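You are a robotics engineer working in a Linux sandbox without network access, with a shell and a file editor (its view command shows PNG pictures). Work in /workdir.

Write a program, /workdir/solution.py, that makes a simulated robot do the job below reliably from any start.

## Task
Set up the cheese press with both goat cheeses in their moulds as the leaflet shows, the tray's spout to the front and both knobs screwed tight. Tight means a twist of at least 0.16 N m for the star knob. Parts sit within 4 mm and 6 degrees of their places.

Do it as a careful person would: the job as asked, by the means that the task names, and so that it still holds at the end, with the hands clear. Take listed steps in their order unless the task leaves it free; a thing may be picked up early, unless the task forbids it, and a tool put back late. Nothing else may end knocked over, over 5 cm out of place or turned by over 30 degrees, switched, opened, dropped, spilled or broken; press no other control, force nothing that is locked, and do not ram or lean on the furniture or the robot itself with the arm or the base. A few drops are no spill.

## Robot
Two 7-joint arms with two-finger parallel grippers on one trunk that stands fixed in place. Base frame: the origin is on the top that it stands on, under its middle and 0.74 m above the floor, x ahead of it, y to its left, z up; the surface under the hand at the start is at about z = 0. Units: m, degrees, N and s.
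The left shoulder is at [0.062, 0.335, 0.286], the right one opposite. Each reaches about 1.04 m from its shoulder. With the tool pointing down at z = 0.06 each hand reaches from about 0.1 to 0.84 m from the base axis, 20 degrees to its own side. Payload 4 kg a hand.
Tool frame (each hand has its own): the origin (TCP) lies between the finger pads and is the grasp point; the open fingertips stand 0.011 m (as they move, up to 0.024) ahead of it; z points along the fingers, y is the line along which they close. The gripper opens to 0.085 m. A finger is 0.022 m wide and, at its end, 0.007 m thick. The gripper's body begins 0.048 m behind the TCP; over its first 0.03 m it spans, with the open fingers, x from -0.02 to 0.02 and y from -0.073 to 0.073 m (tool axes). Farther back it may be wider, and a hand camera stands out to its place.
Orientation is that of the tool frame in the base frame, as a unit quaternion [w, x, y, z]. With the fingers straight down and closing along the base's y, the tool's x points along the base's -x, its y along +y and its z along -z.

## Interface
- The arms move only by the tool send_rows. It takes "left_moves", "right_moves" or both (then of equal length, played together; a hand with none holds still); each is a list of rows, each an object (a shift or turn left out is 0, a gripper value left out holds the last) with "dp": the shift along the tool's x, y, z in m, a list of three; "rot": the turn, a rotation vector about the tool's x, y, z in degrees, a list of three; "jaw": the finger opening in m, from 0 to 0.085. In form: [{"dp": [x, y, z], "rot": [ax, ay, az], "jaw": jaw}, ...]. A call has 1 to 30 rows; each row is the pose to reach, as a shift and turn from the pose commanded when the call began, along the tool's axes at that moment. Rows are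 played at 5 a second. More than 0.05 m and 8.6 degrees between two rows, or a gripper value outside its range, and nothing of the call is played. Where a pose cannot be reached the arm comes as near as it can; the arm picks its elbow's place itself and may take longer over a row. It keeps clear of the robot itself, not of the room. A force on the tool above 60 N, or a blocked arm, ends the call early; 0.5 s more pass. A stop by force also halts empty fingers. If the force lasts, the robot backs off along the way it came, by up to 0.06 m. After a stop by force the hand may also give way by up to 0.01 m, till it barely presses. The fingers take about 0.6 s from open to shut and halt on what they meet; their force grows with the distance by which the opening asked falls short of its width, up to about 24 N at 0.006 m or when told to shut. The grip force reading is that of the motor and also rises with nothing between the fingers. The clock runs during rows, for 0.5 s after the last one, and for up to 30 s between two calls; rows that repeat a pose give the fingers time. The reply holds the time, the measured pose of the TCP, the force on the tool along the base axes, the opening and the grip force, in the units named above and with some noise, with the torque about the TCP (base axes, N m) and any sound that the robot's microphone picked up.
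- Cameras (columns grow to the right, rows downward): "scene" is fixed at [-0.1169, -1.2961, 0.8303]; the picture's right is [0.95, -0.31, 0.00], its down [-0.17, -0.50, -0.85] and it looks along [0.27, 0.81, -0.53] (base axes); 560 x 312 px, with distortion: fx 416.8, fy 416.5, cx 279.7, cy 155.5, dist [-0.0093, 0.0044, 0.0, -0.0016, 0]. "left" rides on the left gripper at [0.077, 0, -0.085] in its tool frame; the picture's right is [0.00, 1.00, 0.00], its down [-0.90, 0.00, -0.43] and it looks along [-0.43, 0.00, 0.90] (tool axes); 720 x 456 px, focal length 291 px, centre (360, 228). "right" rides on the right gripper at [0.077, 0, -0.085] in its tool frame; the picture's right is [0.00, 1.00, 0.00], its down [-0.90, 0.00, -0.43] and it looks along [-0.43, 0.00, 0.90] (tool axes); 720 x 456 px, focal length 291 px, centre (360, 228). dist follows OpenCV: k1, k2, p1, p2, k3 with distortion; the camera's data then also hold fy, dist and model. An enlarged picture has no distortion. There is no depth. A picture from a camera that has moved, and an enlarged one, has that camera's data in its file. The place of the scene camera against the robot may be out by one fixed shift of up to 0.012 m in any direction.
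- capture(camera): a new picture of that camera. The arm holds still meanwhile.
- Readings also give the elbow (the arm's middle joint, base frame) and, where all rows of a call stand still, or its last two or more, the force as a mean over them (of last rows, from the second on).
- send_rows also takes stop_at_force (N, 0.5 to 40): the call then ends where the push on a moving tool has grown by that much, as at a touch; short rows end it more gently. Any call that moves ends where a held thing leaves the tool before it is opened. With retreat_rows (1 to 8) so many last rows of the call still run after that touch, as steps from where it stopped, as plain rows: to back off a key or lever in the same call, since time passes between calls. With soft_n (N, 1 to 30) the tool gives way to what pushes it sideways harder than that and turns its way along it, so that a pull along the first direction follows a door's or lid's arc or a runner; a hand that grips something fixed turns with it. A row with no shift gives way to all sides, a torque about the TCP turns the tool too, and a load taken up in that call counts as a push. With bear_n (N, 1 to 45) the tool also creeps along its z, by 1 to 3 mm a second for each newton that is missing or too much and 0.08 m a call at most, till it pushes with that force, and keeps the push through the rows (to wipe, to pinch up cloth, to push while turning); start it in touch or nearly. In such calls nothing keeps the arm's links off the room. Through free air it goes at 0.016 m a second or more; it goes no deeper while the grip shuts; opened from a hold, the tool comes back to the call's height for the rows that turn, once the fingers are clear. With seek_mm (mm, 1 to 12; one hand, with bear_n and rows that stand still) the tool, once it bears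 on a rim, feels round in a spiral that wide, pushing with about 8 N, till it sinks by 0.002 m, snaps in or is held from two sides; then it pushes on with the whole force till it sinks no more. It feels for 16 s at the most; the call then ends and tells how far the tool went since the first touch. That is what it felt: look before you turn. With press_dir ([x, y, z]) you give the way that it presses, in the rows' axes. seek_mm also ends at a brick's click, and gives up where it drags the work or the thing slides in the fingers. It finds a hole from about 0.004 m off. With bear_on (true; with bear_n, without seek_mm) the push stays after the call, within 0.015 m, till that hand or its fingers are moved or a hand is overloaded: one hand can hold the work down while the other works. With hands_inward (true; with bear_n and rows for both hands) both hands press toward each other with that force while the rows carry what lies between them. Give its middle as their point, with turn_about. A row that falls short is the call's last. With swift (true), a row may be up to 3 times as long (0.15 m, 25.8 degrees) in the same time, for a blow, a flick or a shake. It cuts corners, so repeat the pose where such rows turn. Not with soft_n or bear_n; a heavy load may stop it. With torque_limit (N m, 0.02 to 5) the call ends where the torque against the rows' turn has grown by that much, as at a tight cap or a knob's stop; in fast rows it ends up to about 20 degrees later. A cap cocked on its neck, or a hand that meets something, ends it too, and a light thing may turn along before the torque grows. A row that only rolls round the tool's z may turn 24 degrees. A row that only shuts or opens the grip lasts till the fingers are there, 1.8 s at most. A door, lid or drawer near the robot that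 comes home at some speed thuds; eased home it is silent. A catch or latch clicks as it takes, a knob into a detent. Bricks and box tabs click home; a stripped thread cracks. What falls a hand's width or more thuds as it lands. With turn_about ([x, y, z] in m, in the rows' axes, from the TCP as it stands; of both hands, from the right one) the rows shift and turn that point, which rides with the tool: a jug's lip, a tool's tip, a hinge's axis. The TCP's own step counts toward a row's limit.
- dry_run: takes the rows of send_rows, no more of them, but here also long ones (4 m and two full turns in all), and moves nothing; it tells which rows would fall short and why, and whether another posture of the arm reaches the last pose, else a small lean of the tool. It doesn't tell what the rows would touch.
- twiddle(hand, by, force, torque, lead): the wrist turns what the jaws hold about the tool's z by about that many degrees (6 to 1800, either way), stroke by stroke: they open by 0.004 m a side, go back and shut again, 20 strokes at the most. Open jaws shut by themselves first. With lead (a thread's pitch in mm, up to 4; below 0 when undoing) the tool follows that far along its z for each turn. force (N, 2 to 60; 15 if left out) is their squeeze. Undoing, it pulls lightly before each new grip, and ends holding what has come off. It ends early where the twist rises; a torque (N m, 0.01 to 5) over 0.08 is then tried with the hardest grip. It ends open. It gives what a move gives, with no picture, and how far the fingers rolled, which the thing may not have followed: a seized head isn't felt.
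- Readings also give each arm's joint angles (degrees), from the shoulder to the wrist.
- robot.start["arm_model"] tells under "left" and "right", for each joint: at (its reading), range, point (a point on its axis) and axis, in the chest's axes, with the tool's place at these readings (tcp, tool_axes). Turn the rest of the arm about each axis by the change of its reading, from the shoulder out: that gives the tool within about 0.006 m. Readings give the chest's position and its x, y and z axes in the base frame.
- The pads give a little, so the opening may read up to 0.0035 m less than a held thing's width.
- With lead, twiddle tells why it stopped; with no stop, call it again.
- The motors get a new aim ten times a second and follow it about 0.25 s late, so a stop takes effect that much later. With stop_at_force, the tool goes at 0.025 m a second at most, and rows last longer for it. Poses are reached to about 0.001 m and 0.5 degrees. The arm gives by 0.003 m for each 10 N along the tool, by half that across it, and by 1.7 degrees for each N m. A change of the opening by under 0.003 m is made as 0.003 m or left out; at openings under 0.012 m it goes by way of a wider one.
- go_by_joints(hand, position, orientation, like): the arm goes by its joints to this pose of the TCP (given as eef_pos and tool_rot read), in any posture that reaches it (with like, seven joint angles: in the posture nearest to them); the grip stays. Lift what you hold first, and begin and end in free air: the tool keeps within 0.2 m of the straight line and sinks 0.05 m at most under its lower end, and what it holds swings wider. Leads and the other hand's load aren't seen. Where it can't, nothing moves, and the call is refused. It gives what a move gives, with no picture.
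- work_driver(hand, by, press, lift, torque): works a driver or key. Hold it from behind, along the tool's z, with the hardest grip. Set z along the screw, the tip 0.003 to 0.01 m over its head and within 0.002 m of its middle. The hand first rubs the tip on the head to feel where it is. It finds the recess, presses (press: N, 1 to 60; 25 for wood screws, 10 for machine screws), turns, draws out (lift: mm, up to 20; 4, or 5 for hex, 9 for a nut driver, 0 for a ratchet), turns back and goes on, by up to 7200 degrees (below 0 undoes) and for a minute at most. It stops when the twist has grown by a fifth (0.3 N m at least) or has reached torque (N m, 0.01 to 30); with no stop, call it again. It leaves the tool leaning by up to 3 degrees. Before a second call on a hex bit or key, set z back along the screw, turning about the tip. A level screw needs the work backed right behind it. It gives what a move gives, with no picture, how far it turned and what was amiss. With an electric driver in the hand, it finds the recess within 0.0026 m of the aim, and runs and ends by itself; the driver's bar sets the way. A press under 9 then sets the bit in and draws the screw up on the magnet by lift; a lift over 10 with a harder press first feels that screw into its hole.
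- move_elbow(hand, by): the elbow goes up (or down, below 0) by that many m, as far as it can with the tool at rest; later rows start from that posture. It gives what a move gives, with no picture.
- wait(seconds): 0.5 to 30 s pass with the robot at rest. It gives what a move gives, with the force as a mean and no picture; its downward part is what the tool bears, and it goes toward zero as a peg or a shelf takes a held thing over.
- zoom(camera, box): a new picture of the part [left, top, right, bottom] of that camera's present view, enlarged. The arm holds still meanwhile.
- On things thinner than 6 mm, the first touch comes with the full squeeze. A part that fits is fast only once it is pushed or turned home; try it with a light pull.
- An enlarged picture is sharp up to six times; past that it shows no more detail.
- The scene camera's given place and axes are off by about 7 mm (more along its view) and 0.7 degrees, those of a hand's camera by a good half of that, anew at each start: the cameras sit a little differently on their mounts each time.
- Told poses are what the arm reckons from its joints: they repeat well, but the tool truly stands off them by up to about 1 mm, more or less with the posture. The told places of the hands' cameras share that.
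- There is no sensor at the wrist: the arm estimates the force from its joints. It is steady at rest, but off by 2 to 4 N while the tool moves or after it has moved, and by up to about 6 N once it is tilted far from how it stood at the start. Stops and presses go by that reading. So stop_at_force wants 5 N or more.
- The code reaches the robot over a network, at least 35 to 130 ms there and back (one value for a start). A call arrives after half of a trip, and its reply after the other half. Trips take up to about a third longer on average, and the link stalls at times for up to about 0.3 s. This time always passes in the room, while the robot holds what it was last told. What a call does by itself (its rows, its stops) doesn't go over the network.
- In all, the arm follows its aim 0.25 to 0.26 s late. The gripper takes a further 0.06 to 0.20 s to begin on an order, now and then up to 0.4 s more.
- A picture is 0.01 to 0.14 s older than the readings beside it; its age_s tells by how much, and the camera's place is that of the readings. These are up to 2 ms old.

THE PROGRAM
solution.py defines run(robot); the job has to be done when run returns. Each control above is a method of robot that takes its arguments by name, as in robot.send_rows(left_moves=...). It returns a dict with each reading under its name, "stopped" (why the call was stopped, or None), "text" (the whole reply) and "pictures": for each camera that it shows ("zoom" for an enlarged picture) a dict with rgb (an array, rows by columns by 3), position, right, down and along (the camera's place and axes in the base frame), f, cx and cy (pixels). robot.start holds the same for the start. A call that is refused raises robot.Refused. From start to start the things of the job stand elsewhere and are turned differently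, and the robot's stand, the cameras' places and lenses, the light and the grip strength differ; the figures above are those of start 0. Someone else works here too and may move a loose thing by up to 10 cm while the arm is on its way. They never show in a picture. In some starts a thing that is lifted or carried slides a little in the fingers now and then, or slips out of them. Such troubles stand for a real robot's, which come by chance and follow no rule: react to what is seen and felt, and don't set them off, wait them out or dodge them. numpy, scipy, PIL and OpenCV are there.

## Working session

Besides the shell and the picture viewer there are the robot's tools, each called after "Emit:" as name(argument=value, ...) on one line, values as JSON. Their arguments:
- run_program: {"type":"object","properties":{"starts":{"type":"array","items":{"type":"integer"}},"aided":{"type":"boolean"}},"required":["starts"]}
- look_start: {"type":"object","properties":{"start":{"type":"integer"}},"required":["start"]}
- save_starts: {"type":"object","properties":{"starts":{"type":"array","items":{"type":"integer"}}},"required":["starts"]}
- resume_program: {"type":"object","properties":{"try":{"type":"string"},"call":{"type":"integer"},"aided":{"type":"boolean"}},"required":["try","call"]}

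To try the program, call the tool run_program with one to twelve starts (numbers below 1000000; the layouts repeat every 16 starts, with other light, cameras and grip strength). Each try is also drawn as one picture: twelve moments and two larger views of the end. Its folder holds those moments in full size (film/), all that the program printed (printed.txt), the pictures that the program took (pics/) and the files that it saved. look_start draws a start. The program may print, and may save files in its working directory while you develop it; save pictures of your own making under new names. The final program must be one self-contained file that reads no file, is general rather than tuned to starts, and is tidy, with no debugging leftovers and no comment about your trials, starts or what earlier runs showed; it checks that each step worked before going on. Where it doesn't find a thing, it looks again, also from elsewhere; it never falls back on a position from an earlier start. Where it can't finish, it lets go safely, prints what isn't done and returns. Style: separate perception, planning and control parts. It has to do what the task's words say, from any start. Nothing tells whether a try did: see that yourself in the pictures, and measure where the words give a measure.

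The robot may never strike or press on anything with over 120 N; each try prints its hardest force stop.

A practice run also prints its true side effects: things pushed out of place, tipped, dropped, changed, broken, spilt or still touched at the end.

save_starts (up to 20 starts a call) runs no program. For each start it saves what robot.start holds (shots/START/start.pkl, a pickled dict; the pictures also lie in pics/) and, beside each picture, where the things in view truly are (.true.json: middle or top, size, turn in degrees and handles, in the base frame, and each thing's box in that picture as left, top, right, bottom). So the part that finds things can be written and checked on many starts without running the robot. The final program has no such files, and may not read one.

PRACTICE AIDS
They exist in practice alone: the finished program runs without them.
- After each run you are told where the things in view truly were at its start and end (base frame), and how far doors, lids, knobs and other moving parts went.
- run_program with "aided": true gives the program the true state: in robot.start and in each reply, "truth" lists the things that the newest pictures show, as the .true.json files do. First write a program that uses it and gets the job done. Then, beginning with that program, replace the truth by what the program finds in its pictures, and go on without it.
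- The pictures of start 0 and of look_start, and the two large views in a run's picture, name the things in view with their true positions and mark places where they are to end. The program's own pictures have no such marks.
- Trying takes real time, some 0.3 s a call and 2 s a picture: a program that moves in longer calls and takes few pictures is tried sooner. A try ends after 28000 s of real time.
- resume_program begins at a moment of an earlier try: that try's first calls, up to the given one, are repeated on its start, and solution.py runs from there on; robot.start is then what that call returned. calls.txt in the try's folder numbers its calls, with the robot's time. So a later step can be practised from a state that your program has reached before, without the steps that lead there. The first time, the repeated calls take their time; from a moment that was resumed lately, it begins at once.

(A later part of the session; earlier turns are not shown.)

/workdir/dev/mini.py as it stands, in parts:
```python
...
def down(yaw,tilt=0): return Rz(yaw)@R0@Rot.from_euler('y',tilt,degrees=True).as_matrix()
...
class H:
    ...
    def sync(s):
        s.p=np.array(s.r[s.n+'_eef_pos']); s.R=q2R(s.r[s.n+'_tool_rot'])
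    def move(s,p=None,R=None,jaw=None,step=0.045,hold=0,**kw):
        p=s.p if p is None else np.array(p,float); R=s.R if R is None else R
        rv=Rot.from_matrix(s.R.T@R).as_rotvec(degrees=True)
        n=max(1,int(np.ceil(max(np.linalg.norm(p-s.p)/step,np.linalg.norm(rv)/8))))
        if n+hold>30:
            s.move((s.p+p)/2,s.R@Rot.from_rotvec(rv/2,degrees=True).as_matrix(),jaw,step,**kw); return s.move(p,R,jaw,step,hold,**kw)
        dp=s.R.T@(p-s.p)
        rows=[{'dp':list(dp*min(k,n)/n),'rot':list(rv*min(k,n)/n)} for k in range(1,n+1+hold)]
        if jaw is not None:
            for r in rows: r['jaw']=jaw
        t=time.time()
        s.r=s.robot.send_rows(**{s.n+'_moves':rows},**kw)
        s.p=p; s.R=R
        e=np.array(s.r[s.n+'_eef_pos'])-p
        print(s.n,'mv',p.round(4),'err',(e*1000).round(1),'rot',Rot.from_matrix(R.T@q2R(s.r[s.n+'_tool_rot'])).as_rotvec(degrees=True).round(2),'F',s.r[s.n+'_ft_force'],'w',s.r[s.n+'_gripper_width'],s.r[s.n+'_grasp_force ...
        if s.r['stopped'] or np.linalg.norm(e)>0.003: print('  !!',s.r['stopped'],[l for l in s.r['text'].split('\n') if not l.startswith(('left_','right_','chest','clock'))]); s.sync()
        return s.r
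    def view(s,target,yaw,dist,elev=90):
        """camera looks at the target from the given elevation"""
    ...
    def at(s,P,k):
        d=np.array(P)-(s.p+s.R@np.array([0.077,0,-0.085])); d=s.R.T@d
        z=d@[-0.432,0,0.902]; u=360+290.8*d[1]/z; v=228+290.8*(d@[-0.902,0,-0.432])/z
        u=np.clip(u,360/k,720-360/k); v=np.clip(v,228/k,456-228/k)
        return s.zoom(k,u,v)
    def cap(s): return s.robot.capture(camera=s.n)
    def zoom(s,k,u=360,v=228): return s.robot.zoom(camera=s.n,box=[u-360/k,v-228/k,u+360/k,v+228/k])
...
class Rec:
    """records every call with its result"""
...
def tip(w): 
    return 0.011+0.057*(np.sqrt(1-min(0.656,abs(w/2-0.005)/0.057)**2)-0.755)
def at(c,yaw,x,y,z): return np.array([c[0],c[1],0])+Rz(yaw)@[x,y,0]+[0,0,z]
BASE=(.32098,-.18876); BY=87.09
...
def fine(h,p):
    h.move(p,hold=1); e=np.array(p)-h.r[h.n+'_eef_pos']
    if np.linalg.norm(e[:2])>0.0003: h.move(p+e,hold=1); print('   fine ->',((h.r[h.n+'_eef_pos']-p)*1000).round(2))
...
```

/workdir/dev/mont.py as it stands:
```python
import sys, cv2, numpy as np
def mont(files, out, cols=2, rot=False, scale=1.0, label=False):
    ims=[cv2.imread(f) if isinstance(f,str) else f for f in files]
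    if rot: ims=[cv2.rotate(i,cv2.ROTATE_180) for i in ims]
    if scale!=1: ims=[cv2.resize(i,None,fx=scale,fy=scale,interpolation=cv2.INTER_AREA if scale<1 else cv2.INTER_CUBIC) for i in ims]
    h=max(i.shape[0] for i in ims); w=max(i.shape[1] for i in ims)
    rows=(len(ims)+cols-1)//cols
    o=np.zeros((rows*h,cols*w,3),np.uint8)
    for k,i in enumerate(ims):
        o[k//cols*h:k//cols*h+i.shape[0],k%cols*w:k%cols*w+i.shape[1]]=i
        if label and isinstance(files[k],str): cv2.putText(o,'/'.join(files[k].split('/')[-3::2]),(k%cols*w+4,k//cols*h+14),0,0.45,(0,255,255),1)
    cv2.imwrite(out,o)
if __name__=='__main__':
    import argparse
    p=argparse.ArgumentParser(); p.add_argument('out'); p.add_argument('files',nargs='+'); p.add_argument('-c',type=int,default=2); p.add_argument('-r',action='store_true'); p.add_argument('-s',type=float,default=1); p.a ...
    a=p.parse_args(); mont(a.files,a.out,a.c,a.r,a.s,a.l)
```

Emit:
run_program(starts=[0], aided=true)

```text
start 0: the program ran to its end; ended at 122 s after 90 calls; force stops 0; side effects: none; picture: runs/006_start0/film.png
truly, at the start (base frame, m): press base middle [0.321, -0.188, 0.076], turned 87.0 degrees; whey tray middle [0.406, 0.039, 0.009], turned -100.0 degrees; drain plate middle [0.495, -0.209, 0.014], turned -12.0 degrees; cheese mould middle [0.209, 0.083, 0.028], turned 110.0 degrees; fresh goat cheese middle [0.186, -0.569, 0.027], turned -97.0 degrees; wooden follower middle [0.384, -0.409, 0.022], turned 27.0 degrees; cheese mould middle [0.289, 0.177, 0.028], turned -61.0 degrees; fresh goat cheese middle [0.3, -0.602, 0.027], turned -97.0 degrees; wooden follower middle [0.506, -0.45, 0.022], turned 32.0 degrees; press beam middle [0.127, -0.19, 0.009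], turned -144.0 degrees; star knob middle [0.286, -0.401, 0.009], turned 161.0 degrees; star knob middle [0.202, -0.454, 0.009], turned -115.0 degrees; leaflet middle [0.612, 0.147, 0.133], turned -87.0 degrees
truly, at the end (base frame, m): press base middle [0.321, -0.188, 0.076], turned 87.0 degrees; whey tray middle [0.338, -0.189, 0.04], turned 87.0 degrees; drain plate middle [0.322, -0.188, 0.049], turned -93.0 degrees; cheese mould middle [0.32, -0.223, 0.069], turned 117.0 degrees; fresh goat cheese middle [0.186, -0.569, 0.027], turned -97.0 degrees; wooden follower middle [0.384, -0.409, 0.022], turned 27.0 degrees; cheese mould middle [0.323, -0.154, 0.069], turned -54.0 degrees; fresh goat cheese middle [0.3, -0.602, 0.027], turned -97.0 degrees; wooden follower middle [0.506, -0.45, 0.022], turned 32.0 degrees; press beam middle [0.127, -0.19, 0.009], turned -144.0 degrees; star knob middle [0.202, -0.454, 0.009], turned -115.0 degrees; small cheese board middle [0.255, -0.597, 0.005], turned -97.0 degrees
6, 69.9, 22.8, 74.4, -1.6] None [] t 105.2 10.7
right mv [ 0.3228 -0.1538  0.21  ] err [-1.  -0.2 -1. ] rot [-0.41 -0.23 -0.16] F [0.3, 1.6, 1.1] w 0.0576 23.8 j [-1.4, 11.8, -41.3, 116.6, 10.0, 54.7, 42.2] None [] t 107.5 14.24
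right mv [ 0.3228 -0.1538  0.1117] err [-0.1 -0.4  0.1] rot [-0.41 -0.07 -0.16] F [-0.5, -0.6, 0.2] w 0.0576 23.9 j [7.5, 23.5, -33.9, 125.8, 22.8, 36.3, 29.4] None [] t 109.7 13.28
right mv [ 0.3228 -0.1534  0.1115] err [-0.  -0.7  0.2] rot [-0.41 -0.07 -0.16] F [-0.6, -0.6, 0.3] w 0.0576 23.7 j [7.5, 23.5, -33.9, 125.8, 22.8, 36.3, 29.4] None [] t 110.7 5.08
   fine -> [ 0.04 -0.29  0.03]
right mv [ 0.3228 -0.1534  0.0925] err [-0.3  0.1  4.1] rot [-0.25 -0.07 -0.16] F [0.0, 0.1, 0.5] w 0.0576 23.6 j [9.4, 25.6, -31.9, 126.9, 25.0, 33.4, 27.2] stopped in row 5 (right hand): the force on the tool changed by as much as was asked; the commanded pose now lies on the row's line, as far along as the tool got [] t 112.6 11.67
  !! stopped in row 5 (right hand): the force on the tool changed by as much as was asked; the commanded pose now lies on the row's line, as far along as the tool got ["right joints allow a turn about the tool's z of: [300.0, -200.0]", "stopped in row 5 (right hand): the force on the tool changed by as much as was asked; the commanded pose now lies on the row's line, as far along as the tool got"]
  seat err -0.06606381884226298
right mv [ 0.3225 -0.1533  0.0966] err [ 0.   0.  -0.1] rot [0. 0. 0.] F [0.4, 0.4, -0.3] w 0.0708 0.0 j [9.4, 25.6, -31.9, 126.9, 25.0, 33.4, 27.2] None [] t 113.8 6.44
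right mv [ 0.3225 -0.1533  0.1566] err [-0.2 -0.5 -0.2] rot [-0.16  0.    0.  ] F [2.3, -1.0, 0.1] w 0.0708 0.0 j [2.7, 17.8, -38.6, 122.1, 16.3, 44.6, 35.7] None [] t 114.8 4.04
right mv [ 0.3225 -0.1533  0.2   ] err [-0.4 -0.6  0. ] rot [-0.16  0.   -0.08] F [0.7, 0.4, -0.1] w 0.0708 0.0 j [-1.0, 12.7, -41.1, 117.7, 10.9, 52.9, 41.3] None [] t 115.7 3.07
right mv [ 0.1856 -0.5684  0.2   ] err [ 1.6  0.1 -0.5] rot [-0.02  0.26 -0.1 ] F [-0.1, 0.4, 0.1] w 0.0708 0.1 j [-49.7, 3.2, 13.4, 125.6, -1.2, 51.4, 123.9] None [] t 119.1 12.19
right mv [ 0.1856 -0.5684  0.0553] err [ 0.2 -0.5 -1.1] rot [-0.02  0.26 -0.1 ] F [1.0, 1.9, 0.8] w 0.0708 0.0 j [-58.3, 25.5, 5.7, 138.1, -9.2, 16.8, 132.4] None [] t 121.4 10.58
right mv [ 0.1854 -0.5679  0.0565] err [ 0.4 -0.9 -0.7] rot [-0.02  0.26 -0.1 ] F [1.2, 1.4, 0.5] w 0.0708 0.0 j [-58.2, 25.2, 5.8, 138.1, -9.1, 17.1, 132.3] None [] t 122.4 4.76
   fine -> [ 0.2  -0.4   0.46]
CHEESE
```

```bash
cd /workdir; R=runs/006_start0; sed -e 's/ j \[[^]]*\]//' -e 's/None \[\] //' -e 's/rot \[[^]]*\]//' -e 's/right mv //' $R/printed.txt | cut -c1-250; tail -1 $R/calls.txt; python3 dev/mont.py dev/a.png $(ls $R/pics/*.png | tail -n +4) -c 4 -s 0.66 -l
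```

```text
left mv [0.33 0.42 0.35] err [ 1.3 -0.1 -0.4]  F [-2.7, 2.5, -0.5] w 0.0852 0.1 t 3.3 12.96
[ 0.58 -0.33  0.1 ] err [ 0.4 -0.4  0. ]  F [0.8, 1.7, 0.7] w 0.0852 0.1 t 5.5 8.73
[ 0.58 -0.33  0.03] err [0.  0.  0.2]  F [0.3, 0.0, 1.9] w 0.0852 0.0 t 7.1 6.94
[ 0.58  -0.33   0.005] err [ 0.3 -0.4  5.8]  F [0.0, 0.2, 2.0] w 0.0852 0.4 stopped in row 13 (right hand): the force on the tool changed by as much as was asked; the commanded pose now lies on the row's line, as far along as the tool got [] t 10.4 1
  !! stopped in row 13 (right hand): the force on the tool changed by as much as was asked; the commanded pose now lies on the row's line, as far along as the tool got ["right joints allow a turn about the tool's z of: [340.0, -100.0]", "stopped in r
TOUCH 0.085 [0.5803, -0.3304, 0.0108] 0.010986370689460834 [0.0, 0.2, 2.0]
[ 0.58 -0.33  0.03] err [-0.3  0.1 -0.1]  F [0.3, 0.2, -0.8] w 0.0504 0.2 t 11.8 6.26
[ 0.58  -0.33   0.005] err [-0.1 -0.3 15.7]  F [0.3, 1.4, -0.1] w 0.0504 0.3 stopped in row 8 (right hand): the force on the tool changed by as much as was asked; the commanded pose now lies on the row's line, as far along as the tool got [] t 14.1 8
  !! stopped in row 8 (right hand): the force on the tool changed by as much as was asked; the commanded pose now lies on the row's line, as far along as the tool got ["right joints allow a turn about the tool's z of: [340.0, -100.0]", "stopped in ro
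TOUCH 0.05 [0.5799, -0.3303, 0.0207] 0.021341024580330072 [0.3, 1.4, -0.1]
[ 0.58 -0.33  0.03] err [-0.1  0.   0.2]  F [0.2, -0.3, -0.8] w 0.0204 0.0 t 15.4 5.39
[ 0.58  -0.33   0.005] err [-0.1 -0.1 19. ]  F [-1.0, 0.0, 0.1] w 0.0204 0.1 stopped in row 6 (right hand): the force on the tool changed by as much as was asked; the commanded pose now lies on the row's line, as far along as the tool got [] t 17.3 6
  !! stopped in row 6 (right hand): the force on the tool changed by as much as was asked; the commanded pose now lies on the row's line, as far along as the tool got ["right joints allow a turn about the tool's z of: [340.0, -100.0]", "stopped in ro
TOUCH 0.02 [0.5799, -0.3301, 0.024] 0.024745278266313557 [-1.0, 0.0, 0.1]
[ 0.58 -0.33  0.05] err [ 0.4 -0.1  0.5]  F [-0.3, -1.0, -0.9] w 0.0204 0.1 t 18.1 3.94
[ 0.58 -0.33  0.19] err [-0.2  0.2  0.5]  F [0.7, -0.6, -1.2] w 0.0204 0.0 t 19.7 6.64
[0.4182 0.0101 0.19  ] err [ 0.2 -0.3 -0.3]  F [1.2, -0.4, 0.2] w 0.0204 0.1 t 22.9 12.06
[0.4182 0.0101 0.0477] err [ 0.1  0.1 -0.3]  F [0.0, 0.1, 1.4] w 0.0852 0.0 t 24.4 6.77
[0.4182 0.0101 0.0177] err [ 0.8  0.7 -0.4]  F [1.0, 0.4, 1.8] w 0.0852 0.1 t 26.2 6.83
[0.4174 0.0094 0.0181] err [0.3 0.7 0.3]  F [1.1, 0.8, 1.5] w 0.0852 0.0 t 27.2 3.87
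   fine -> [-0.5   0.02  0.69]
[0.4174 0.0094 0.0181] err [0.4 0.8 0.3]  F [0.6, 0.9, 2.4] w 0.078 23.8 t 28.6 7.98
[0.4174 0.0094 0.0481] err [0.5 0.4 0.3]  F [0.3, -1.3, -1.5] w 0.078 24.4 t 29.8 8.0
[0.4182 0.0101 0.21  ] err [ 0.1  0.1 -0.3]  F [-0.4, 0.6, -2.0] w 0.078 23.5 t 32.0 12.25
[ 0.3702 -0.0764  0.21  ] err [ 0.4 -0.1 -0.7]  F [1.0, 0.0, -1.3] w 0.078 24.1 t 35.7 21.16
[ 0.3223 -0.1628  0.21  ] err [-0.9  0.4  0.4]  F [1.3, 1.0, -0.8] w 0.078 24.3 t 39.3 21.52
[ 0.3223 -0.1628  0.0687] err [-0.5  0.3 -0.1]  F [0.3, 0.5, -2.8] w 0.078 24.0 t 40.9 8.66
[ 0.3228 -0.1631  0.0688] err [0.5 0.5 0.5]  F [-0.1, 0.4, -2.8] w 0.078 23.5 t 41.9 6.19
   fine -> [1.   0.19 0.59]
[ 0.3228 -0.1631  0.0448] err [0.3 0.3 4.6]  F [-0.1, 1.1, -1.6] w 0.078 23.7 stopped in row 6 (right hand): the force on the tool changed by as much as was asked; the commanded pose now lies on the row's line, as far along as the tool got [] t 44.0 
  !! stopped in row 6 (right hand): the force on the tool changed by as much as was asked; the commanded pose now lies on the row's line, as far along as the tool got ["right joints allow a turn about the tool's z of: [120.0, -360.0]", "stopped in ro
  seat err 0.6856830652084978
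[ 0.3231 -0.1628  0.0494] err [-0.1  0.   0. ]  F [0.1, 1.4, -0.2] w 0.0852 0.0 t 45.4 6.97
[ 0.3231 -0.1628  0.1094] err [-0.5  0.  -0.3]  F [1.7, 0.7, 0.7] w 0.0852 0.0 t 46.4 5.16
[ 0.3231 -0.1628  0.19  ] err [-0.1  0.2 -0.1]  F [-0.4, 0.5, -1.3] w 0.0852 0.0 t 47.5 4.55
[ 0.4089 -0.186   0.19  ] err [-0.2  0.4 -0.2]  F [1.4, 0.2, -1.5] w 0.0852 0.1 t 50.4 10.57
[ 0.4947 -0.2091  0.19  ] err [-0.2  0.3 -0.2]  F [0.3, -1.1, -0.6] w 0.0852 0.0 t 53.1 11.67
[ 0.4947 -0.2091  0.0669] err [-0.1  0.5 -0.1]  F [0.6, 0.7, 2.4] w 0.03 0.1 t 54.3 6.51
[ 0.4947 -0.2091  0.0369] err [-0.5  1.  -0.3]  F [-0.3, -0.2, -0.3] w 0.03 0.0 t 55.4 5.09
[ 0.4952 -0.2101  0.0372] err [-0.3  0.5 -0.3]  F [-0.5, 0.3, 0.2] w 0.03 0.1 t 56.4 4.42
   fine -> [ 0.18 -0.48  0.  ]
[ 0.4952 -0.2101  0.0372] err [-0.4  0.4  0.2]  F [-0.4, 0.2, -0.4] w 0.0048 22.2 t 57.8 6.5
[ 0.4952 -0.2101  0.0672] err [-0.5  0.5  0.2]  F [0.6, 1.7, -1.6] w 0.0048 21.7 t 59.0 5.98
[ 0.4947 -0.2091  0.21  ] err [ 0.6  0.  -0.5]  F [1.1, 1.2, 0.6] w 0.0048 22.0 t 61.3 11.5
[ 0.321  -0.1888  0.21  ] err [ 0.4 -0.3 -1. ]  F [1.3, -2.3, -0.7] w 0.0048 21.9 t 64.1 16.81
[ 0.321  -0.1888  0.0969] err [-0.3 -0.1 -0.2]  F [0.9, 0.4, -1.4] w 0.0048 21.9 t 66.3 13.33
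[ 0.3213 -0.1886  0.0971] err [0.7 0.5 0. ]  F [1.1, 0.6, -0.6] w 0.0048 22.1 t 67.3 5.24
   fine -> [1.02 0.66 0.2 ]
[ 0.3213 -0.1886  0.0681] err [0.3 0.1 4.6]  F [0.5, -1.6, -0.6] w 0.0048 21.5 stopped in row 8 (right hand): the force on the tool changed by as much as was asked; the commanded pose now lies on the row's line, as far along as the tool got [] t 70.0
  !! stopped in row 8 (right hand): the force on the tool changed by as much as was asked; the commanded pose now lies on the row's line, as far along as the tool got ["right joints allow a turn about the tool's z of: [220.0, -280.0]", "stopped in ro
  seat err 0.8013763668603263
[ 0.3216 -0.1885  0.0727] err [ 0.   0.  -0.1]  F [0.5, -1.7, -0.4] w 0.0199 0.1 t 71.4 7.47
[ 0.3216 -0.1885  0.1327] err [-0.6 -0.1  0.4]  F [-0.4, -0.2, -1.6] w 0.0199 0.1 t 72.5 4.21
[ 0.3216 -0.1885  0.19  ] err [-0.6  0.1  0.4]  F [0.8, 0.1, -1.5] w 0.0199 0.1 t 73.7 3.29
[0.2096 0.0825 0.19  ] err [-0.1  1.1 -0.3]  F [-0.1, -1.5, -0.2] w 0.0199 0.1 t 76.5 10.27
[0.2096 0.0825 0.0857] err [ 0.3 -0.1 -0.7]  F [0.3, 0.9, -0.1] w 0.0804 0.1 t 77.7 5.12
[0.2096 0.0825 0.0557] err [-0.2  0.7 -1. ]  F [-0.3, 0.1, 0.4] w 0.0804 0.0 t 78.7 3.83
[0.2098 0.0817 0.0566] err [ 0.4  0.1 -0.9]  F [0.2, 0.1, 0.3] w 0.0804 0.1 t 79.7 3.65
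   fine -> [ 0.65 -0.67  0.03]
[0.2098 0.0817 0.0566] err [0.4 0.3 0.1]  F [0.5, 1.0, 0.4] w 0.0576 23.4 t 81.6 9.06
[0.2098 0.0817 0.0866] err [ 0.4  0.3 -0. ]  F [1.1, -0.7, -0.5] w 0.0576 23.5 t 82.8 6.99
[0.2096 0.0825 0.21  ] err [-0.3  0.3  0.1]  F [-0.4, 0.9, 0.2] w 0.0576 23.1 t 84.2 8.18
[ 0.3192 -0.2237  0.21  ] err [-0.4 -0.2  0. ]  F [-0.9, 1.9, -0.5] w 0.0576 24.2 t 86.5 12.8
[ 0.3192 -0.2237  0.1117] err [-0.6 -0.4 -0.3]  F [-0.2, -0.7, -1.8] w 0.0576 23.9 t 88.0 8.04
[ 0.3198 -0.2233  0.1119] err [-0.   0.  -0.6]  F [0.1, -0.9, -1.7] w 0.0576 23.8 t 89.0 6.31
   fine -> [ 0.6   0.41 -0.37]
[ 0.3198 -0.2233  0.0929] err [-0.2  0.1  4.8]  F [-0.5, -0.9, -0.9] w 0.0576 23.8 stopped in row 5 (right hand): the force on the tool changed by as much as was asked; the commanded pose now lies on the row's line, as far along as the tool got [] t 
  !! stopped in row 5 (right hand): the force on the tool changed by as much as was asked; the commanded pose now lies on the row's line, as far along as the tool got ["right joints allow a turn about the tool's z of: [330.0, -200.0]", "stopped in ro
  seat err 1.0339361811577268
[ 0.3196 -0.2232  0.0977] err [ 0.   0.  -0.1]  F [-0.3, -1.0, -1.5] w 0.0703 0.1 t 92.1 5.37
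[ 0.3196 -0.2232  0.1577] err [-0.7  0.2 -0.1]  F [0.1, 0.1, -1.4] w 0.0703 0.1 t 93.2 4.01
[ 0.3196 -0.2232  0.19  ] err [-0.6  0.4 -0.4]  F [0.2, -0.6, -0.8] w 0.0703 0.1 t 94.1 2.97
[0.289 0.177 0.19 ] err [-2.2  0.5 -0.3]  F [-1.2, -1.7, 0.6] w 0.0703 0.0 t 96.7 9.55
[0.289  0.177  0.0857] err [-2.1 -0.1 -0.2]  F [0.3, -0.1, 0.3] w 0.0804 0.1 t 98.0 4.79
[0.289  0.177  0.0557] err [-1.7 -0.1 -0.4]  F [0.9, -0.9, 1.9] w 0.0804 0.0 t 99.0 3.26
[0.2907 0.1771 0.056 ] err [-1.7 -0.2 -0.6]  F [0.0, -0.5, 1.8] w 0.0804 0.0 t 100.0 4.26
   fine -> [ 0.   -0.1  -0.27]
[0.2907 0.1771 0.056 ] err [-1.6 -0.2 -0.4]  F [0.0, -0.5, 1.6] w 0.0576 24.3 t 101.9 8.73
[0.2907 0.1771 0.086 ] err [-1.6 -0.3 -0. ]  F [0.7, 0.0, 0.6] w 0.0576 23.8 t 103.1 6.61
[0.289 0.177 0.21 ] err [-2.1  0.2 -0.9]  F [-0.2, -0.5, -0.5] w 0.0576 24.4 t 105.2 10.7
[ 0.3228 -0.1538  0.21  ] err [-1.  -0.2 -1. ]  F [0.3, 1.6, 1.1] w 0.0576 23.8 t 107.5 14.24
[ 0.3228 -0.1538  0.1117] err [-0.1 -0.4  0.1]  F [-0.5, -0.6, 0.2] w 0.0576 23.9 t 109.7 13.28
[ 0.3228 -0.1534  0.1115] err [-0.  -0.7  0.2]  F [-0.6, -0.6, 0.3] w 0.0576 23.7 t 110.7 5.08
   fine -> [ 0.04 -0.29  0.03]
[ 0.3228 -0.1534  0.0925] err [-0.3  0.1  4.1]  F [0.0, 0.1, 0.5] w 0.0576 23.6 stopped in row 5 (right hand): the force on the tool changed by as much as was asked; the commanded pose now lies on the row's line, as far along as the tool got [] t 112
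  !! stopped in row 5 (right hand): the force on the tool changed by as much as was asked; the commanded pose now lies on the row's line, as far along as the tool got ["right joints allow a turn about the tool's z of: [300.0, -200.0]", "stopped in ro
  seat err -0.06606381884226298
[ 0.3225 -0.1533  0.0966] err [ 0.   0.  -0.1]  F [0.4, 0.4, -0.3] w 0.0708 0.0 t 113.8 6.44
[ 0.3225 -0.1533  0.1566] err [-0.2 -0.5 -0.2]  F [2.3, -1.0, 0.1] w 0.0708 0.0 t 114.8 4.04
[ 0.3225 -0.1533  0.2   ] err [-0.4 -0.6  0. ]  F [0.7, 0.4, -0.1] w 0.0708 0.0 t 115.7 3.07
[ 0.1856 -0.5684  0.2   ] err [ 1.6  0.1 -0.5]  F [-0.1, 0.4, 0.1] w 0.0708 0.1 t 119.1 12.19
[ 0.1856 -0.5684  0.0553] err [ 0.2 -0.5 -1.1]  F [1.0, 1.9, 0.8] w 0.0708 0.0 t 121.4 10.58
[ 0.1854 -0.5679  0.0565] err [ 0.4 -0.9 -0.7]  F [1.2, 1.4, 0.5] w 0.0708 0.0 t 122.4 4.76
   fine -> [ 0.2  -0.4   0.46]
CHEESE
90 122.4 s send_rows
```

View /workdir/dev/a.png

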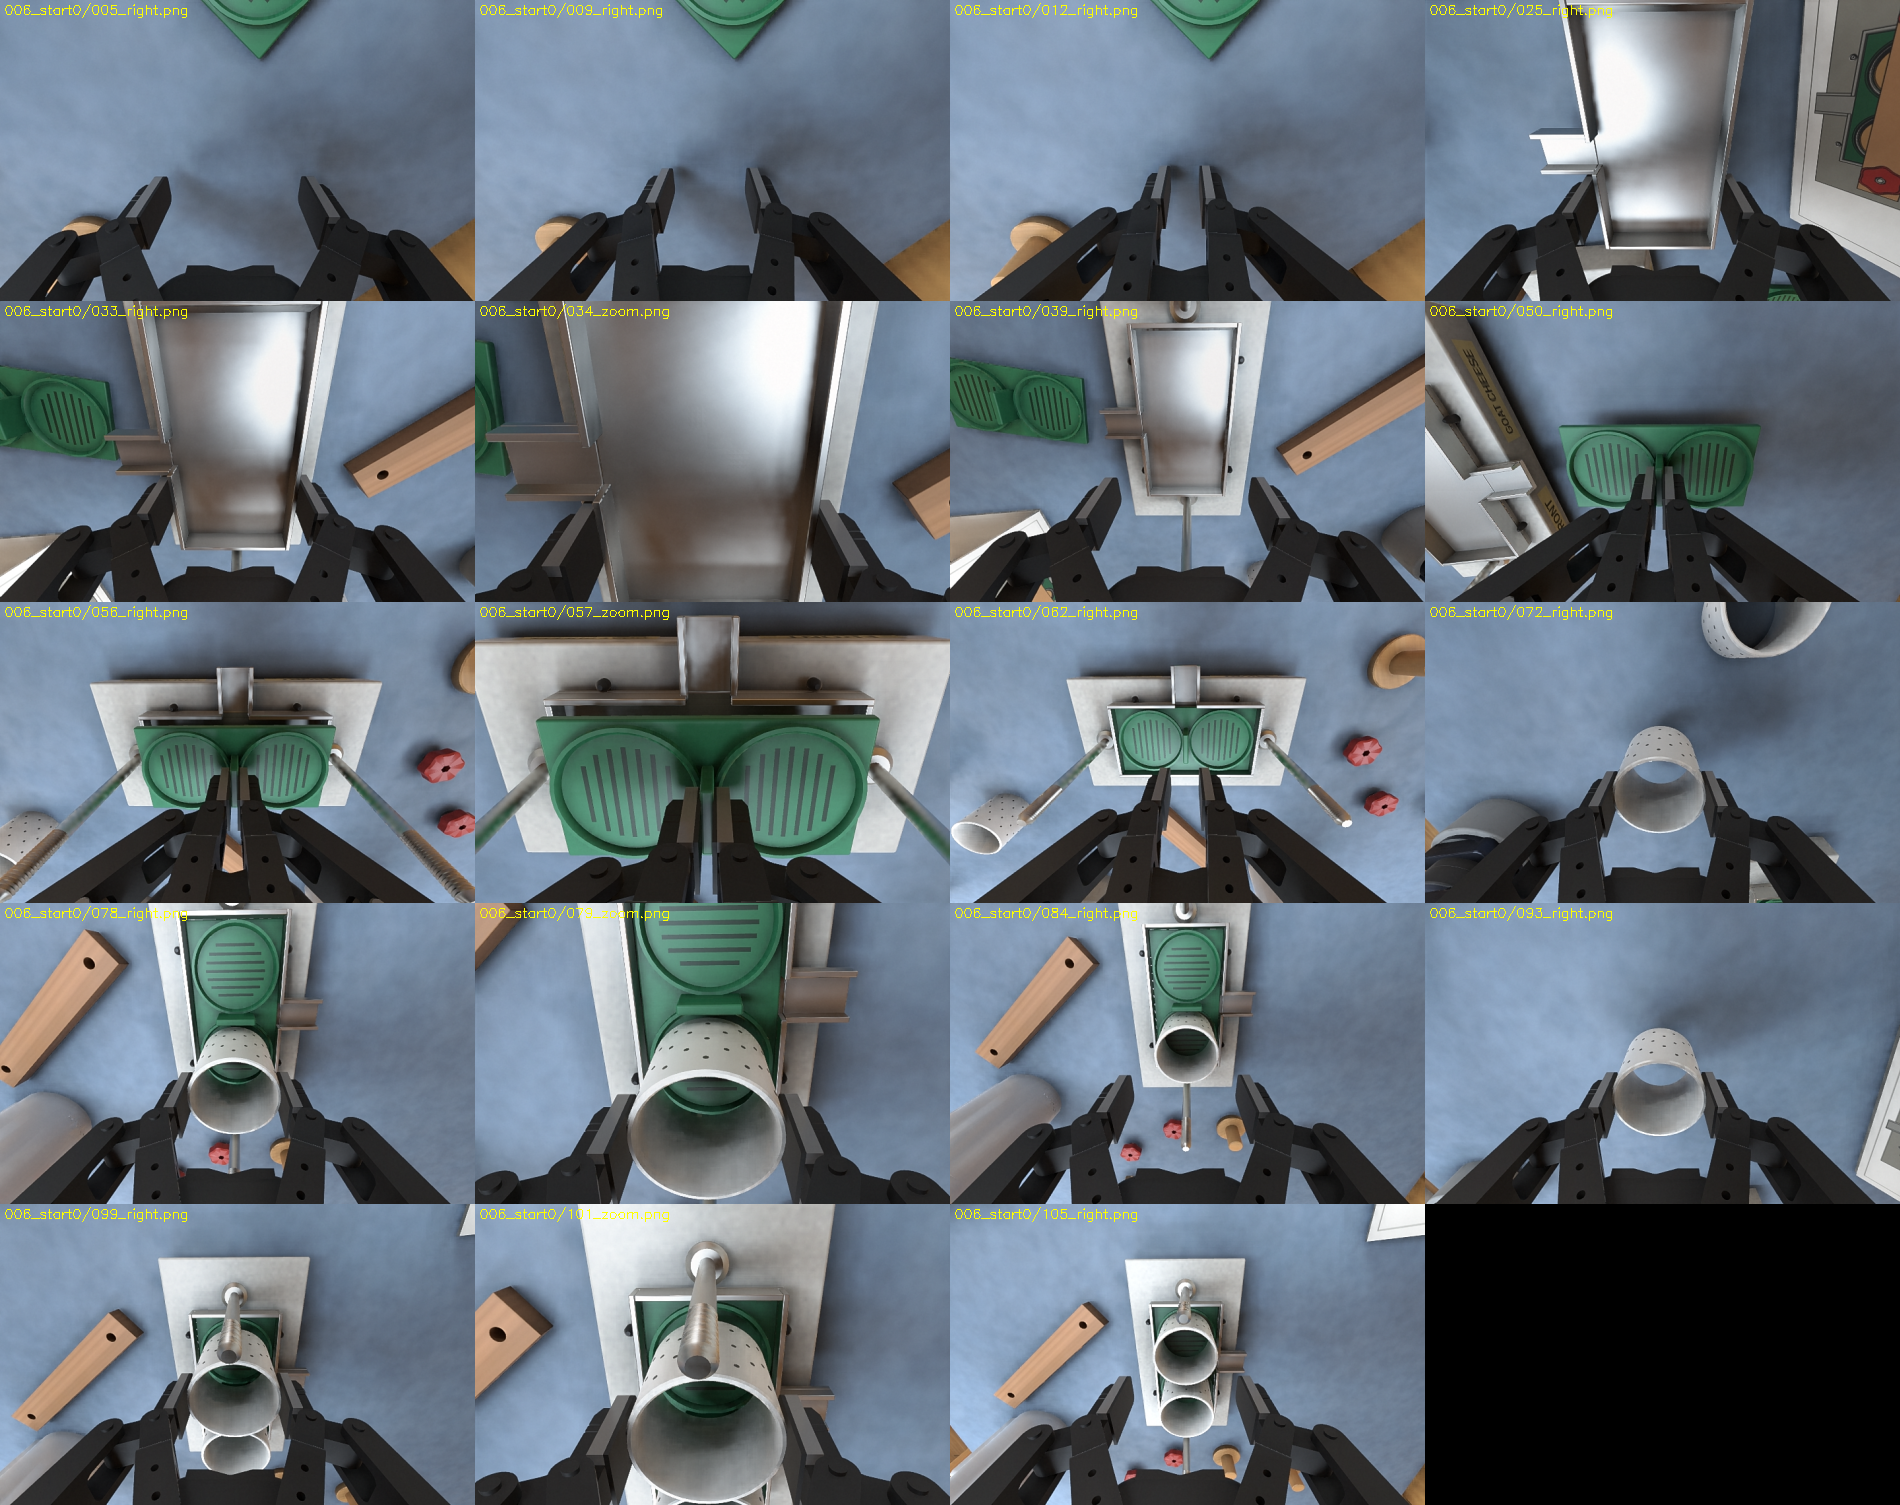

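```bash
cd /workdir; python3 - <<'EOF'
s=open('dev/mini.py').read()
a=s.index("        print(s.n,'mv'"); b=s.index("        return s.r\n")
s=s[:a]+"""        print(s.n[0],(p*1000).round(1),'e',(e*1000).round(1),'F',s.r[s.n+'_ft_force'],'w',s.r[s.n+'_gripper_width'],s.r[s.n+'_grasp_force'],(s.r['stopped'] or '')[:110],[l for l in s.r['text'].split('\\n') if not l.startswith(('left','right_','right joints','chest','clock','stopped'))] or '','t',s.r['clock'],round(time.time()-t,1))
        if s.r['stopped'] or np.linalg.norm(e)>0.004: s.sync(); s.R=R
"""+s[b:]
open('dev/mini.py','w').write(s)
EOF
cat dev/mini.py > solution.py; cat >> solution.py <<'EOF'
def run(robot):
    robot=Rec(robot)
    h=H(robot,'right')
    for w in (0.0505,0.0495,0.0485,0.0475):
        h.move(jaw=w,hold=1); h.move(h.p+[0,0,0.01],hold=1); r=h.cap(); print([t['centre'] for t in r['truth'] if 'cheese' in t['name'] and 'fresh' in t['name']])
        h.move(h.p-[0,0,0.01]); h.move(jaw=0.058)
EOF
```

```text
(no output)
```

Emit:
resume_program(try="runs/006_start0", call=90, aided=true)

```text
start 0: the program ran to its end; ended at 142 s after 20 calls; force stops 0; side effects: none; picture: runs/007_start0/film.png
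truly, at the start (base frame, m): press base middle [0.321, -0.188, 0.076], turned 87.0 degrees; whey tray middle [0.406, 0.039, 0.009], turned -100.0 degrees; drain plate middle [0.495, -0.209, 0.014], turned -12.0 degrees; cheese mould middle [0.209, 0.083, 0.028], turned 110.0 degrees; fresh goat cheese middle [0.186, -0.569, 0.027], turned -97.0 degrees; wooden follower middle [0.384, -0.409, 0.022], turned 27.0 degrees; cheese mould middle [0.289, 0.177, 0.028], turned -61.0 degrees; fresh goat cheese middle [0.3, -0.602, 0.027], turned -97.0 degrees; wooden follower middle [0.506, -0.45, 0.022], turned 32.0 degrees; press beam middle [0.127, -0.19, 0.009], turned -144.0 degrees; star knob middle [0.286, -0.401, 0.009], turned 161.0 degrees; star knob middle [0.202, -0.454, 0.009], turned -115.0 degrees; leaflet middle [0.612, 0.147, 0.133], turned -87.0 degrees
truly, at the end (base frame, m): press base middle [0.321, -0.188, 0.076], turned 87.0 degrees; whey tray middle [0.338, -0.189, 0.04], turned 87.0 degrees; drain plate middle [0.322, -0.188, 0.049], turned -93.0 degrees; fresh goat cheese middle [0.185, -0.569, 0.027], turned -96.0 degrees; wooden follower middle [0.384, -0.409, 0.022], turned 27.0 degrees; fresh goat cheese middle [0.3, -0.602, 0.027], turned -97.0 degrees; wooden follower middle [0.506, -0.45, 0.022], turned 32.0 degrees; press beam middle [0.127, -0.19, 0.009], turned -144.0 degrees; star knob middle [0.202, -0.454, 0.009], turned -115.0 degrees; small cheese board middle [0.255, -0.597, 0.005], turned -97.0 degrees
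r [ 185.9 -568.6   55.7] e [-0.1  0.  -0.1] F [1.2, 1.2, 0.5] w 0.0508 0.0   t 123.6 2.0
r [ 185.9 -568.6   65.7] e [ 0.6 -0.4  0.2] F [0.1, 1.4, -0.2] w 0.0508 0.0   t 124.6 1.8
[[0.186, -0.568, 0.027], [0.3, -0.602, 0.027]]
r [ 185.9 -568.6   55.7] e [-0.3  0.2  0.3] F [0.2, 0.5, 0.6] w 0.0508 0.1   t 125.5 1.5
r [ 185.9 -568.6   55.7] e [-0.3  0.1  0.3] F [0.2, 0.5, 0.5] w 0.0576 0.1   t 126.5 3.0
r [ 185.9 -568.6   55.7] e [-0.3  0.1  0.3] F [0.4, 0.4, 0.6] w 0.0499 0.2   t 127.7 2.6
r [ 185.9 -568.6   65.7] e [0.3 0.  0.3] F [-0.7, -0.2, -1.2] w 0.0499 0.4   t 128.7 2.3
[[0.187, -0.568, 0.037], [0.3, -0.602, 0.027]]
r [ 185.9 -568.6   55.7] e [-0.6 -0.1 -0.2] F [0.1, 0.2, 0.6] w 0.0499 0.5   t 129.6 2.4
r [ 185.9 -568.6   55.7] e [-0.6 -0.1 -0.3] F [0.2, 0.1, 0.2] w 0.058 0.2   t 130.6 2.2
r [ 185.9 -568.6   55.7] e [-0.6 -0.1 -0.1] F [0.2, -0.1, 0.4] w 0.0499 2.7 stopped in row 2 (right hand): the held thing left the tool; the commanded pose is now the measured one  t 133.0 7.0
r [ 185.3 -568.7   65.6] e [0.2 0.  0.3] F [0.0, -0.4, -0.6] w 0.0488 0.0   t 134.5 6.5
[[0.186, -0.569, 0.027], [0.3, -0.602, 0.027]]
r [ 185.3 -568.7   55.6] e [0.  0.3 0.7] F [0.8, 0.7, 3.4] w 0.0499 3.1   t 136.0 6.8
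r [ 185.3 -568.7   55.6] e [ 0.   0.5 -0.6] F [0.4, 0.2, -0.2] w 0.0583 0.1   t 137.0 3.9
r [ 185.3 -568.7   55.6] e [-0.1  0.4  0.7] F [0.4, 0.2, 0.5] w 0.0496 4.6   t 138.2 3.8
r [ 185.3 -568.7   65.6] e [0.  0.2 0.5] F [0.6, -0.1, -1.4] w 0.0496 4.2   t 139.4 3.5
[[0.185, -0.569, 0.037], [0.3, -0.602, 0.027]]
r [ 185.3 -568.7   55.6] e [-0.1  0.2  0.7] F [-0.2, 1.8, 0.5] w 0.0496 6.2   t 140.8 5.5
r [ 185.3 -568.7   55.6] e [-0.2  0.5 -0.2] F [0.6, 0.8, 0.0] w 0.058 0.0   t 141.8 4.5
```

```bash
cd /workdir; ls runs; cat runs/007*/printed.txt
```

```text
002_start0
003_start0
004_start0
005_start0
006_start0
007_start0
r [ 185.9 -568.6   55.7] e [-0.1  0.  -0.1] F [1.2, 1.2, 0.5] w 0.0508 0.0   t 123.6 2.0
r [ 185.9 -568.6   65.7] e [ 0.6 -0.4  0.2] F [0.1, 1.4, -0.2] w 0.0508 0.0   t 124.6 1.8
[[0.186, -0.568, 0.027], [0.3, -0.602, 0.027]]
r [ 185.9 -568.6   55.7] e [-0.3  0.2  0.3] F [0.2, 0.5, 0.6] w 0.0508 0.1   t 125.5 1.5
r [ 185.9 -568.6   55.7] e [-0.3  0.1  0.3] F [0.2, 0.5, 0.5] w 0.0576 0.1   t 126.5 3.0
r [ 185.9 -568.6   55.7] e [-0.3  0.1  0.3] F [0.4, 0.4, 0.6] w 0.0499 0.2   t 127.7 2.6
r [ 185.9 -568.6   65.7] e [0.3 0.  0.3] F [-0.7, -0.2, -1.2] w 0.0499 0.4   t 128.7 2.3
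[[0.187, -0.568, 0.037], [0.3, -0.602, 0.027]]
r [ 185.9 -568.6   55.7] e [-0.6 -0.1 -0.2] F [0.1, 0.2, 0.6] w 0.0499 0.5   t 129.6 2.4
r [ 185.9 -568.6   55.7] e [-0.6 -0.1 -0.3] F [0.2, 0.1, 0.2] w 0.058 0.2   t 130.6 2.2
r [ 185.9 -568.6   55.7] e [-0.6 -0.1 -0.1] F [0.2, -0.1, 0.4] w 0.0499 2.7 stopped in row 2 (right hand): the held thing left the tool; the commanded pose is now the measured one  t 133.0 7.0
r [ 185.3 -568.7   65.6] e [0.2 0.  0.3] F [0.0, -0.4, -0.6] w 0.0488 0.0   t 134.5 6.5
[[0.186, -0.569, 0.027], [0.3, -0.602, 0.027]]
r [ 185.3 -568.7   55.6] e [0.  0.3 0.7] F [0.8, 0.7, 3.4] w 0.0499 3.1   t 136.0 6.8
r [ 185.3 -568.7   55.6] e [ 0.   0.5 -0.6] F [0.4, 0.2, -0.2] w 0.0583 0.1   t 137.0 3.9
r [ 185.3 -568.7   55.6] e [-0.1  0.4  0.7] F [0.4, 0.2, 0.5] w 0.0496 4.6   t 138.2 3.8
r [ 185.3 -568.7   65.6] e [0.  0.2 0.5] F [0.6, -0.1, -1.4] w 0.0496 4.2   t 139.4 3.5
[[0.185, -0.569, 0.037], [0.3, -0.602, 0.027]]
r [ 185.3 -568.7   55.6] e [-0.1  0.2  0.7] F [-0.2, 1.8, 0.5] w 0.0496 6.2   t 140.8 5.5
r [ 185.3 -568.7   55.6] e [-0.2  0.5 -0.2] F [0.6, 0.8, 0.0] w 0.058 0.0   t 141.8 4.5
```

```bash
cd /workdir; cat dev/mini.py > solution.py; cat >> solution.py <<'EOF'
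def job2(h,src,y1,w,opening,jaw,ztip,dst,y2,zdst,release,hover,zc=0.19,first=False,touch=True):
    if not first:
        h.move([h.p[0],h.p[1],zc]); h.move([src[0],src[1],zc],down(y1),jaw=opening)
        fine(h,np.array([src[0],src[1],ztip+tip(w)]))
    h.move(jaw=jaw,hold=1); h.move([src[0],src[1],zc+0.02]); h.cap()
    h.move([dst[0],dst[1],zc+0.02],down(y2))
    z=zdst+ztip+tip(w)
    fine(h,np.array([dst[0],dst[1],z+hover])); h.cap()
    if release is None: return
    r=h.move(h.p-[0,0,hover+(0.004 if touch else 0)],step=0.004,stop_at_force=6); print('  seat err',(r[h.n+'_eef_pos'][2]-z)*1000)
    h.move(jaw=release,hold=1); h.move(h.p+[0,0,0.06]); h.cap()
def run(robot):
    robot=Rec(robot)
    h=H(robot,'right'); h.R=down(-120)
    job2(h,(.1856,-.5684),-120,.05,.07,.0485,.034,at(BASE,BY,-.035,0,0),BY-180,.099-.034,.062,.028,first=True,touch=False)
    job2(h,(.300,-.602),-120,.05,.07,.0485,.034,at(BASE,BY,.035,0,0),BY-180,.099-.034,.062,.028,touch=False)
    job2(h,(.38375,-.4092),-100,.022,.045,0,.027,at(BASE,BY,-.035,0,0),BY-180,.075,.035,.028)
    job2(h,(.506,-.45),-100,.022,.045,0,.027,at(BASE,BY,.035,0,0),BY-180,.075,.035,.028)
    job2(h,at((.1267,-.1901),-144.06,-.012,0,0),-144.06,.034,.06,0,.003,at(BASE,BY,.012,0,0),BY-180,.119,.05,.038,zc=0.2)
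    job2(h,(.28646,-.401),-108.7,.034,.05,0,.005,at(BASE,BY,-.085,0,0),BY-180,.151,None,.006,zc=0.2)
    h.zoom(3,360,290)
    r=h.move(h.p-[0,0,0.02],step=0.003,stop_at_force=6); print('knob bottom',r['right_eef_pos'][2]-tip(.034)-.005); h.zoom(3,360,290)
EOF
```

```text
(no output)
```

Emit:
resume_program(try="runs/006_start0", call=90, aided=true)

```text
start 0: the program ran to its end; ended at 225 s after 85 calls; force stops 0; side effects: press knob is still touched; picture: runs/008_start0/film.png
truly, at the start (base frame, m): press base middle [0.321, -0.188, 0.076], turned 87.0 degrees; whey tray middle [0.406, 0.039, 0.009], turned -100.0 degrees; drain plate middle [0.495, -0.209, 0.014], turned -12.0 degrees; cheese mould middle [0.209, 0.083, 0.028], turned 110.0 degrees; fresh goat cheese middle [0.186, -0.569, 0.027], turned -97.0 degrees; wooden follower middle [0.384, -0.409, 0.022], turned 27.0 degrees; cheese mould middle [0.289, 0.177, 0.028], turned -61.0 degrees; fresh goat cheese middle [0.3, -0.602, 0.027], turned -97.0 degrees; wooden follower middle [0.506, -0.45, 0.022], turned 32.0 degrees; press beam middle [0.127, -0.19, 0.009], turned -144.0 degrees; star knob middle [0.286, -0.401, 0.009], turned 161.0 degrees; star knob middle [0.202, -0.454, 0.009], turned -115.0 degrees; leaflet middle [0.612, 0.147, 0.133], turned -87.0 degrees
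truly, at the end (base frame, m): press base middle [0.321, -0.188, 0.076], turned 87.0 degrees; whey tray middle [0.338, -0.189, 0.04], turned 87.0 degrees; drain plate middle [0.322, -0.188, 0.049], turned -93.0 degrees; cheese mould middle [0.32, -0.223, 0.069], turned 117.0 degrees; fresh goat cheese middle [0.172, -0.261, 0.017], turned 50.0 degrees; wooden follower middle [0.32, -0.223, 0.063], turned 30.0 degrees; cheese mould middle [0.324, -0.154, 0.069], turned -54.0 degrees; fresh goat cheese middle [0.324, -0.154, 0.058], turned -70.0 degrees; wooden follower middle [0.323, -0.153, 0.097], turned 39.0 degrees; press beam middle [0.127, -0.19, 0.009], turned -144.0 degrees; star knob middle [0.317, -0.273, 0.154], turned 177.0 degrees; star knob middle [0.202, -0.454, 0.009], turned -115.0 degrees; small cheese board middle [0.255, -0.597, 0.005], turned -97.0 degrees
r [ 136.4 -183.1  200. ] e [-0.1 -1.2 -1.8] F [1.7, -0.1, 1.1] w 0.0607 0.1   t 195.1 4.8
r [ 136.4 -183.1   26.7] e [7.000e-01 1.000e-01 1.175e+02] F [1.4, 0.0, -0.3] w 0.0607 0.0  ['right hand out of reach, approached as far as the arm can: row 2 (row 2: joint 4 at its end (1 is at the shoulder); short by 0.032 m and 0.0 degrees)'] t 197.1 4.4
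r [ 135.7 -183.1  -90.8] e [  1.6   0.5 232.9] F [1.7, 0.2, -0.2] w 0.0607 0.1  ['right hand out of reach, approached as far as the arm can: row 1 (row 1: joint 4 at its end (1 is at the shoulder); short by 0.037 m and 0.0 degrees)'] t 197.9 3.2
   fine -> [  0.88   0.46 115.41]
r [ 137.3 -182.6  142.1] e [0.1 0.  0. ] F [1.7, 0.2, -0.1] w 0.0 17.2   t 199.5 3.2
r [ 136.4 -183.1  220. ] e [-0.7 -0.3  0.6] F [1.1, -1.0, 0.3] w 0.0 16.8   t 201.0 3.2
r [ 321.6 -176.8  220. ] e [0.3 0.5 0.3] F [-0.1, -0.6, -1.0] w 0.0 17.6   t 203.2 4.8
r [ 321.6 -176.8  183.7] e [-0.1  0.5  0.4] F [-0.1, -0.8, 0.2] w 0.0 17.2   t 204.2 2.3
r [ 321.7 -177.3  183.3] e [-0.3  1.   0.9] F [-0.1, -0.9, 0.3] w 0.0 17.5   t 205.2 2.2
   fine -> [-0.19  0.48  0.51]
r [ 321.7 -177.3  141.3] e [0.1 0.6 0.6] F [-0.8, -0.4, -0.5] w 0.0 17.6   t 208.3 5.4
  seat err -3.787526863020113
r [ 321.7 -177.3  141.3] e [0.1 0.6 0.4] F [-0.7, -0.3, -0.5] w 0.0504 0.1   t 209.9 4.0
r [ 321.7 -177.3  201.3] e [-0.3  0.6  1.1] F [-1.5, -0.5, 0.1] w 0.0504 0.1   t 211.1 2.6
r [ 321.7 -177.3  200. ] e [-0.3  0.8  0.6] F [-1.3, -1.1, 0.3] w 0.0504 0.1   t 212.0 2.1
r [ 286.5 -401.   200. ] e [-0.1 -0.3  0.8] F [-0.4, 1.0, -1.1] w 0.0504 0.1   t 213.9 5.7
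r [ 286.5 -401.    28.7] e [0.1 0.5 1. ] F [0.8, 0.8, -1.1] w 0.0504 0.0   t 215.6 4.2
r [ 286.3 -401.5   27.7] e [-0.   0.1  1.1] F [0.8, 1.2, -1.0] w 0.0504 0.1   t 216.6 2.7
   fine -> [-0.16 -0.4   0.11]
r [ 286.3 -401.5   27.7] e [0.1 0.1 1.2] F [0.8, 1.2, -0.9] w 0.0367 23.8   t 218.0 4.5
r [ 286.5 -401.   220. ] e [-0.2  1.1  1. ] F [0.8, -0.1, -0.3] w 0.0367 23.4   t 219.6 7.1
r [ 316.7 -273.7  220. ] e [-0.3  1.   0.8] F [0.9, 1.4, -0.7] w 0.0367 23.8   t 221.1 6.2
r [ 316.7 -273.7  185.7] e [-0.4  1.1  1. ] F [0.1, -1.9, 0.7] w 0.0367 23.6   t 222.1 4.2
r [ 317.  -274.7  184.7] e [-0.3  0.7  0.5] F [0.4, -0.8, 0.8] w 0.0367 23.6   t 223.1 4.0
   fine -> [ 0.04 -0.35 -0.49]
r [ 317.  -274.7  164.7] e [-0.3  0.7  9.1] F [0.9, -0.8, 2.4] w 0.0367 23.4 stopped in row 6 (right hand): the force on the tool changed by as much as was asked; the commanded pose now l  t 224.9 9.3
knob bottom 0.1451124731369799
```

```bash
cd /workdir; R=runs/008_start0; grep -E 'stop|seat|knob|right hand' $R/printed.txt | cut -c1-250; tail -1 $R/calls.txt; python3 dev/mont.py dev/a.png $(ls $R/pics/*.png | tail -n 19) -c 4 -s 0.66 -l
```

```text
r [ 185.6 -568.4  210. ] e [   0.5   -0.8 -131.1] F [0.9, 1.8, -0.2] w 0.0499 2.3 stopped in row 1 (right hand): the held thing left the tool; the commanded pose is now the measured one  t 124.7 2.1
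  seat err -0.241024580330082
  seat err 0.3589754196699213
  seat err -4.6483308830735375
r [ 324.2 -154.2  122.9] e [-1.5  1.   3.5] F [0.2, 0.2, 0.7] w 0.0221 24.2 stopped in row 8 (right hand): the force on the tool changed by as much as was asked; the commanded pose now l  t 190.0 10.5
  seat err -0.24833088307352202
r [ 136.4 -183.1   26.7] e [7.000e-01 1.000e-01 1.175e+02] F [1.4, 0.0, -0.3] w 0.0607 0.0  ['right hand out of reach, approached as far as the arm can: row 2 (row 2: joint 4 at its end (1 is at the shoulder); short by 0.032 m and 0.0 degrees)'] t 19
r [ 135.7 -183.1  -90.8] e [  1.6   0.5 232.9] F [1.7, 0.2, -0.2] w 0.0607 0.1  ['right hand out of reach, approached as far as the arm can: row 1 (row 1: joint 4 at its end (1 is at the shoulder); short by 0.037 m and 0.0 degrees)'] t 197.9 3.2
  seat err -3.787526863020113
r [ 317.  -274.7  164.7] e [-0.3  0.7  9.1] F [0.9, -0.8, 2.4] w 0.0367 23.4 stopped in row 6 (right hand): the force on the tool changed by as much as was asked; the commanded pose now l  t 224.9 9.3
knob bottom 0.1451124731369799
175 225.0 s zoom
```

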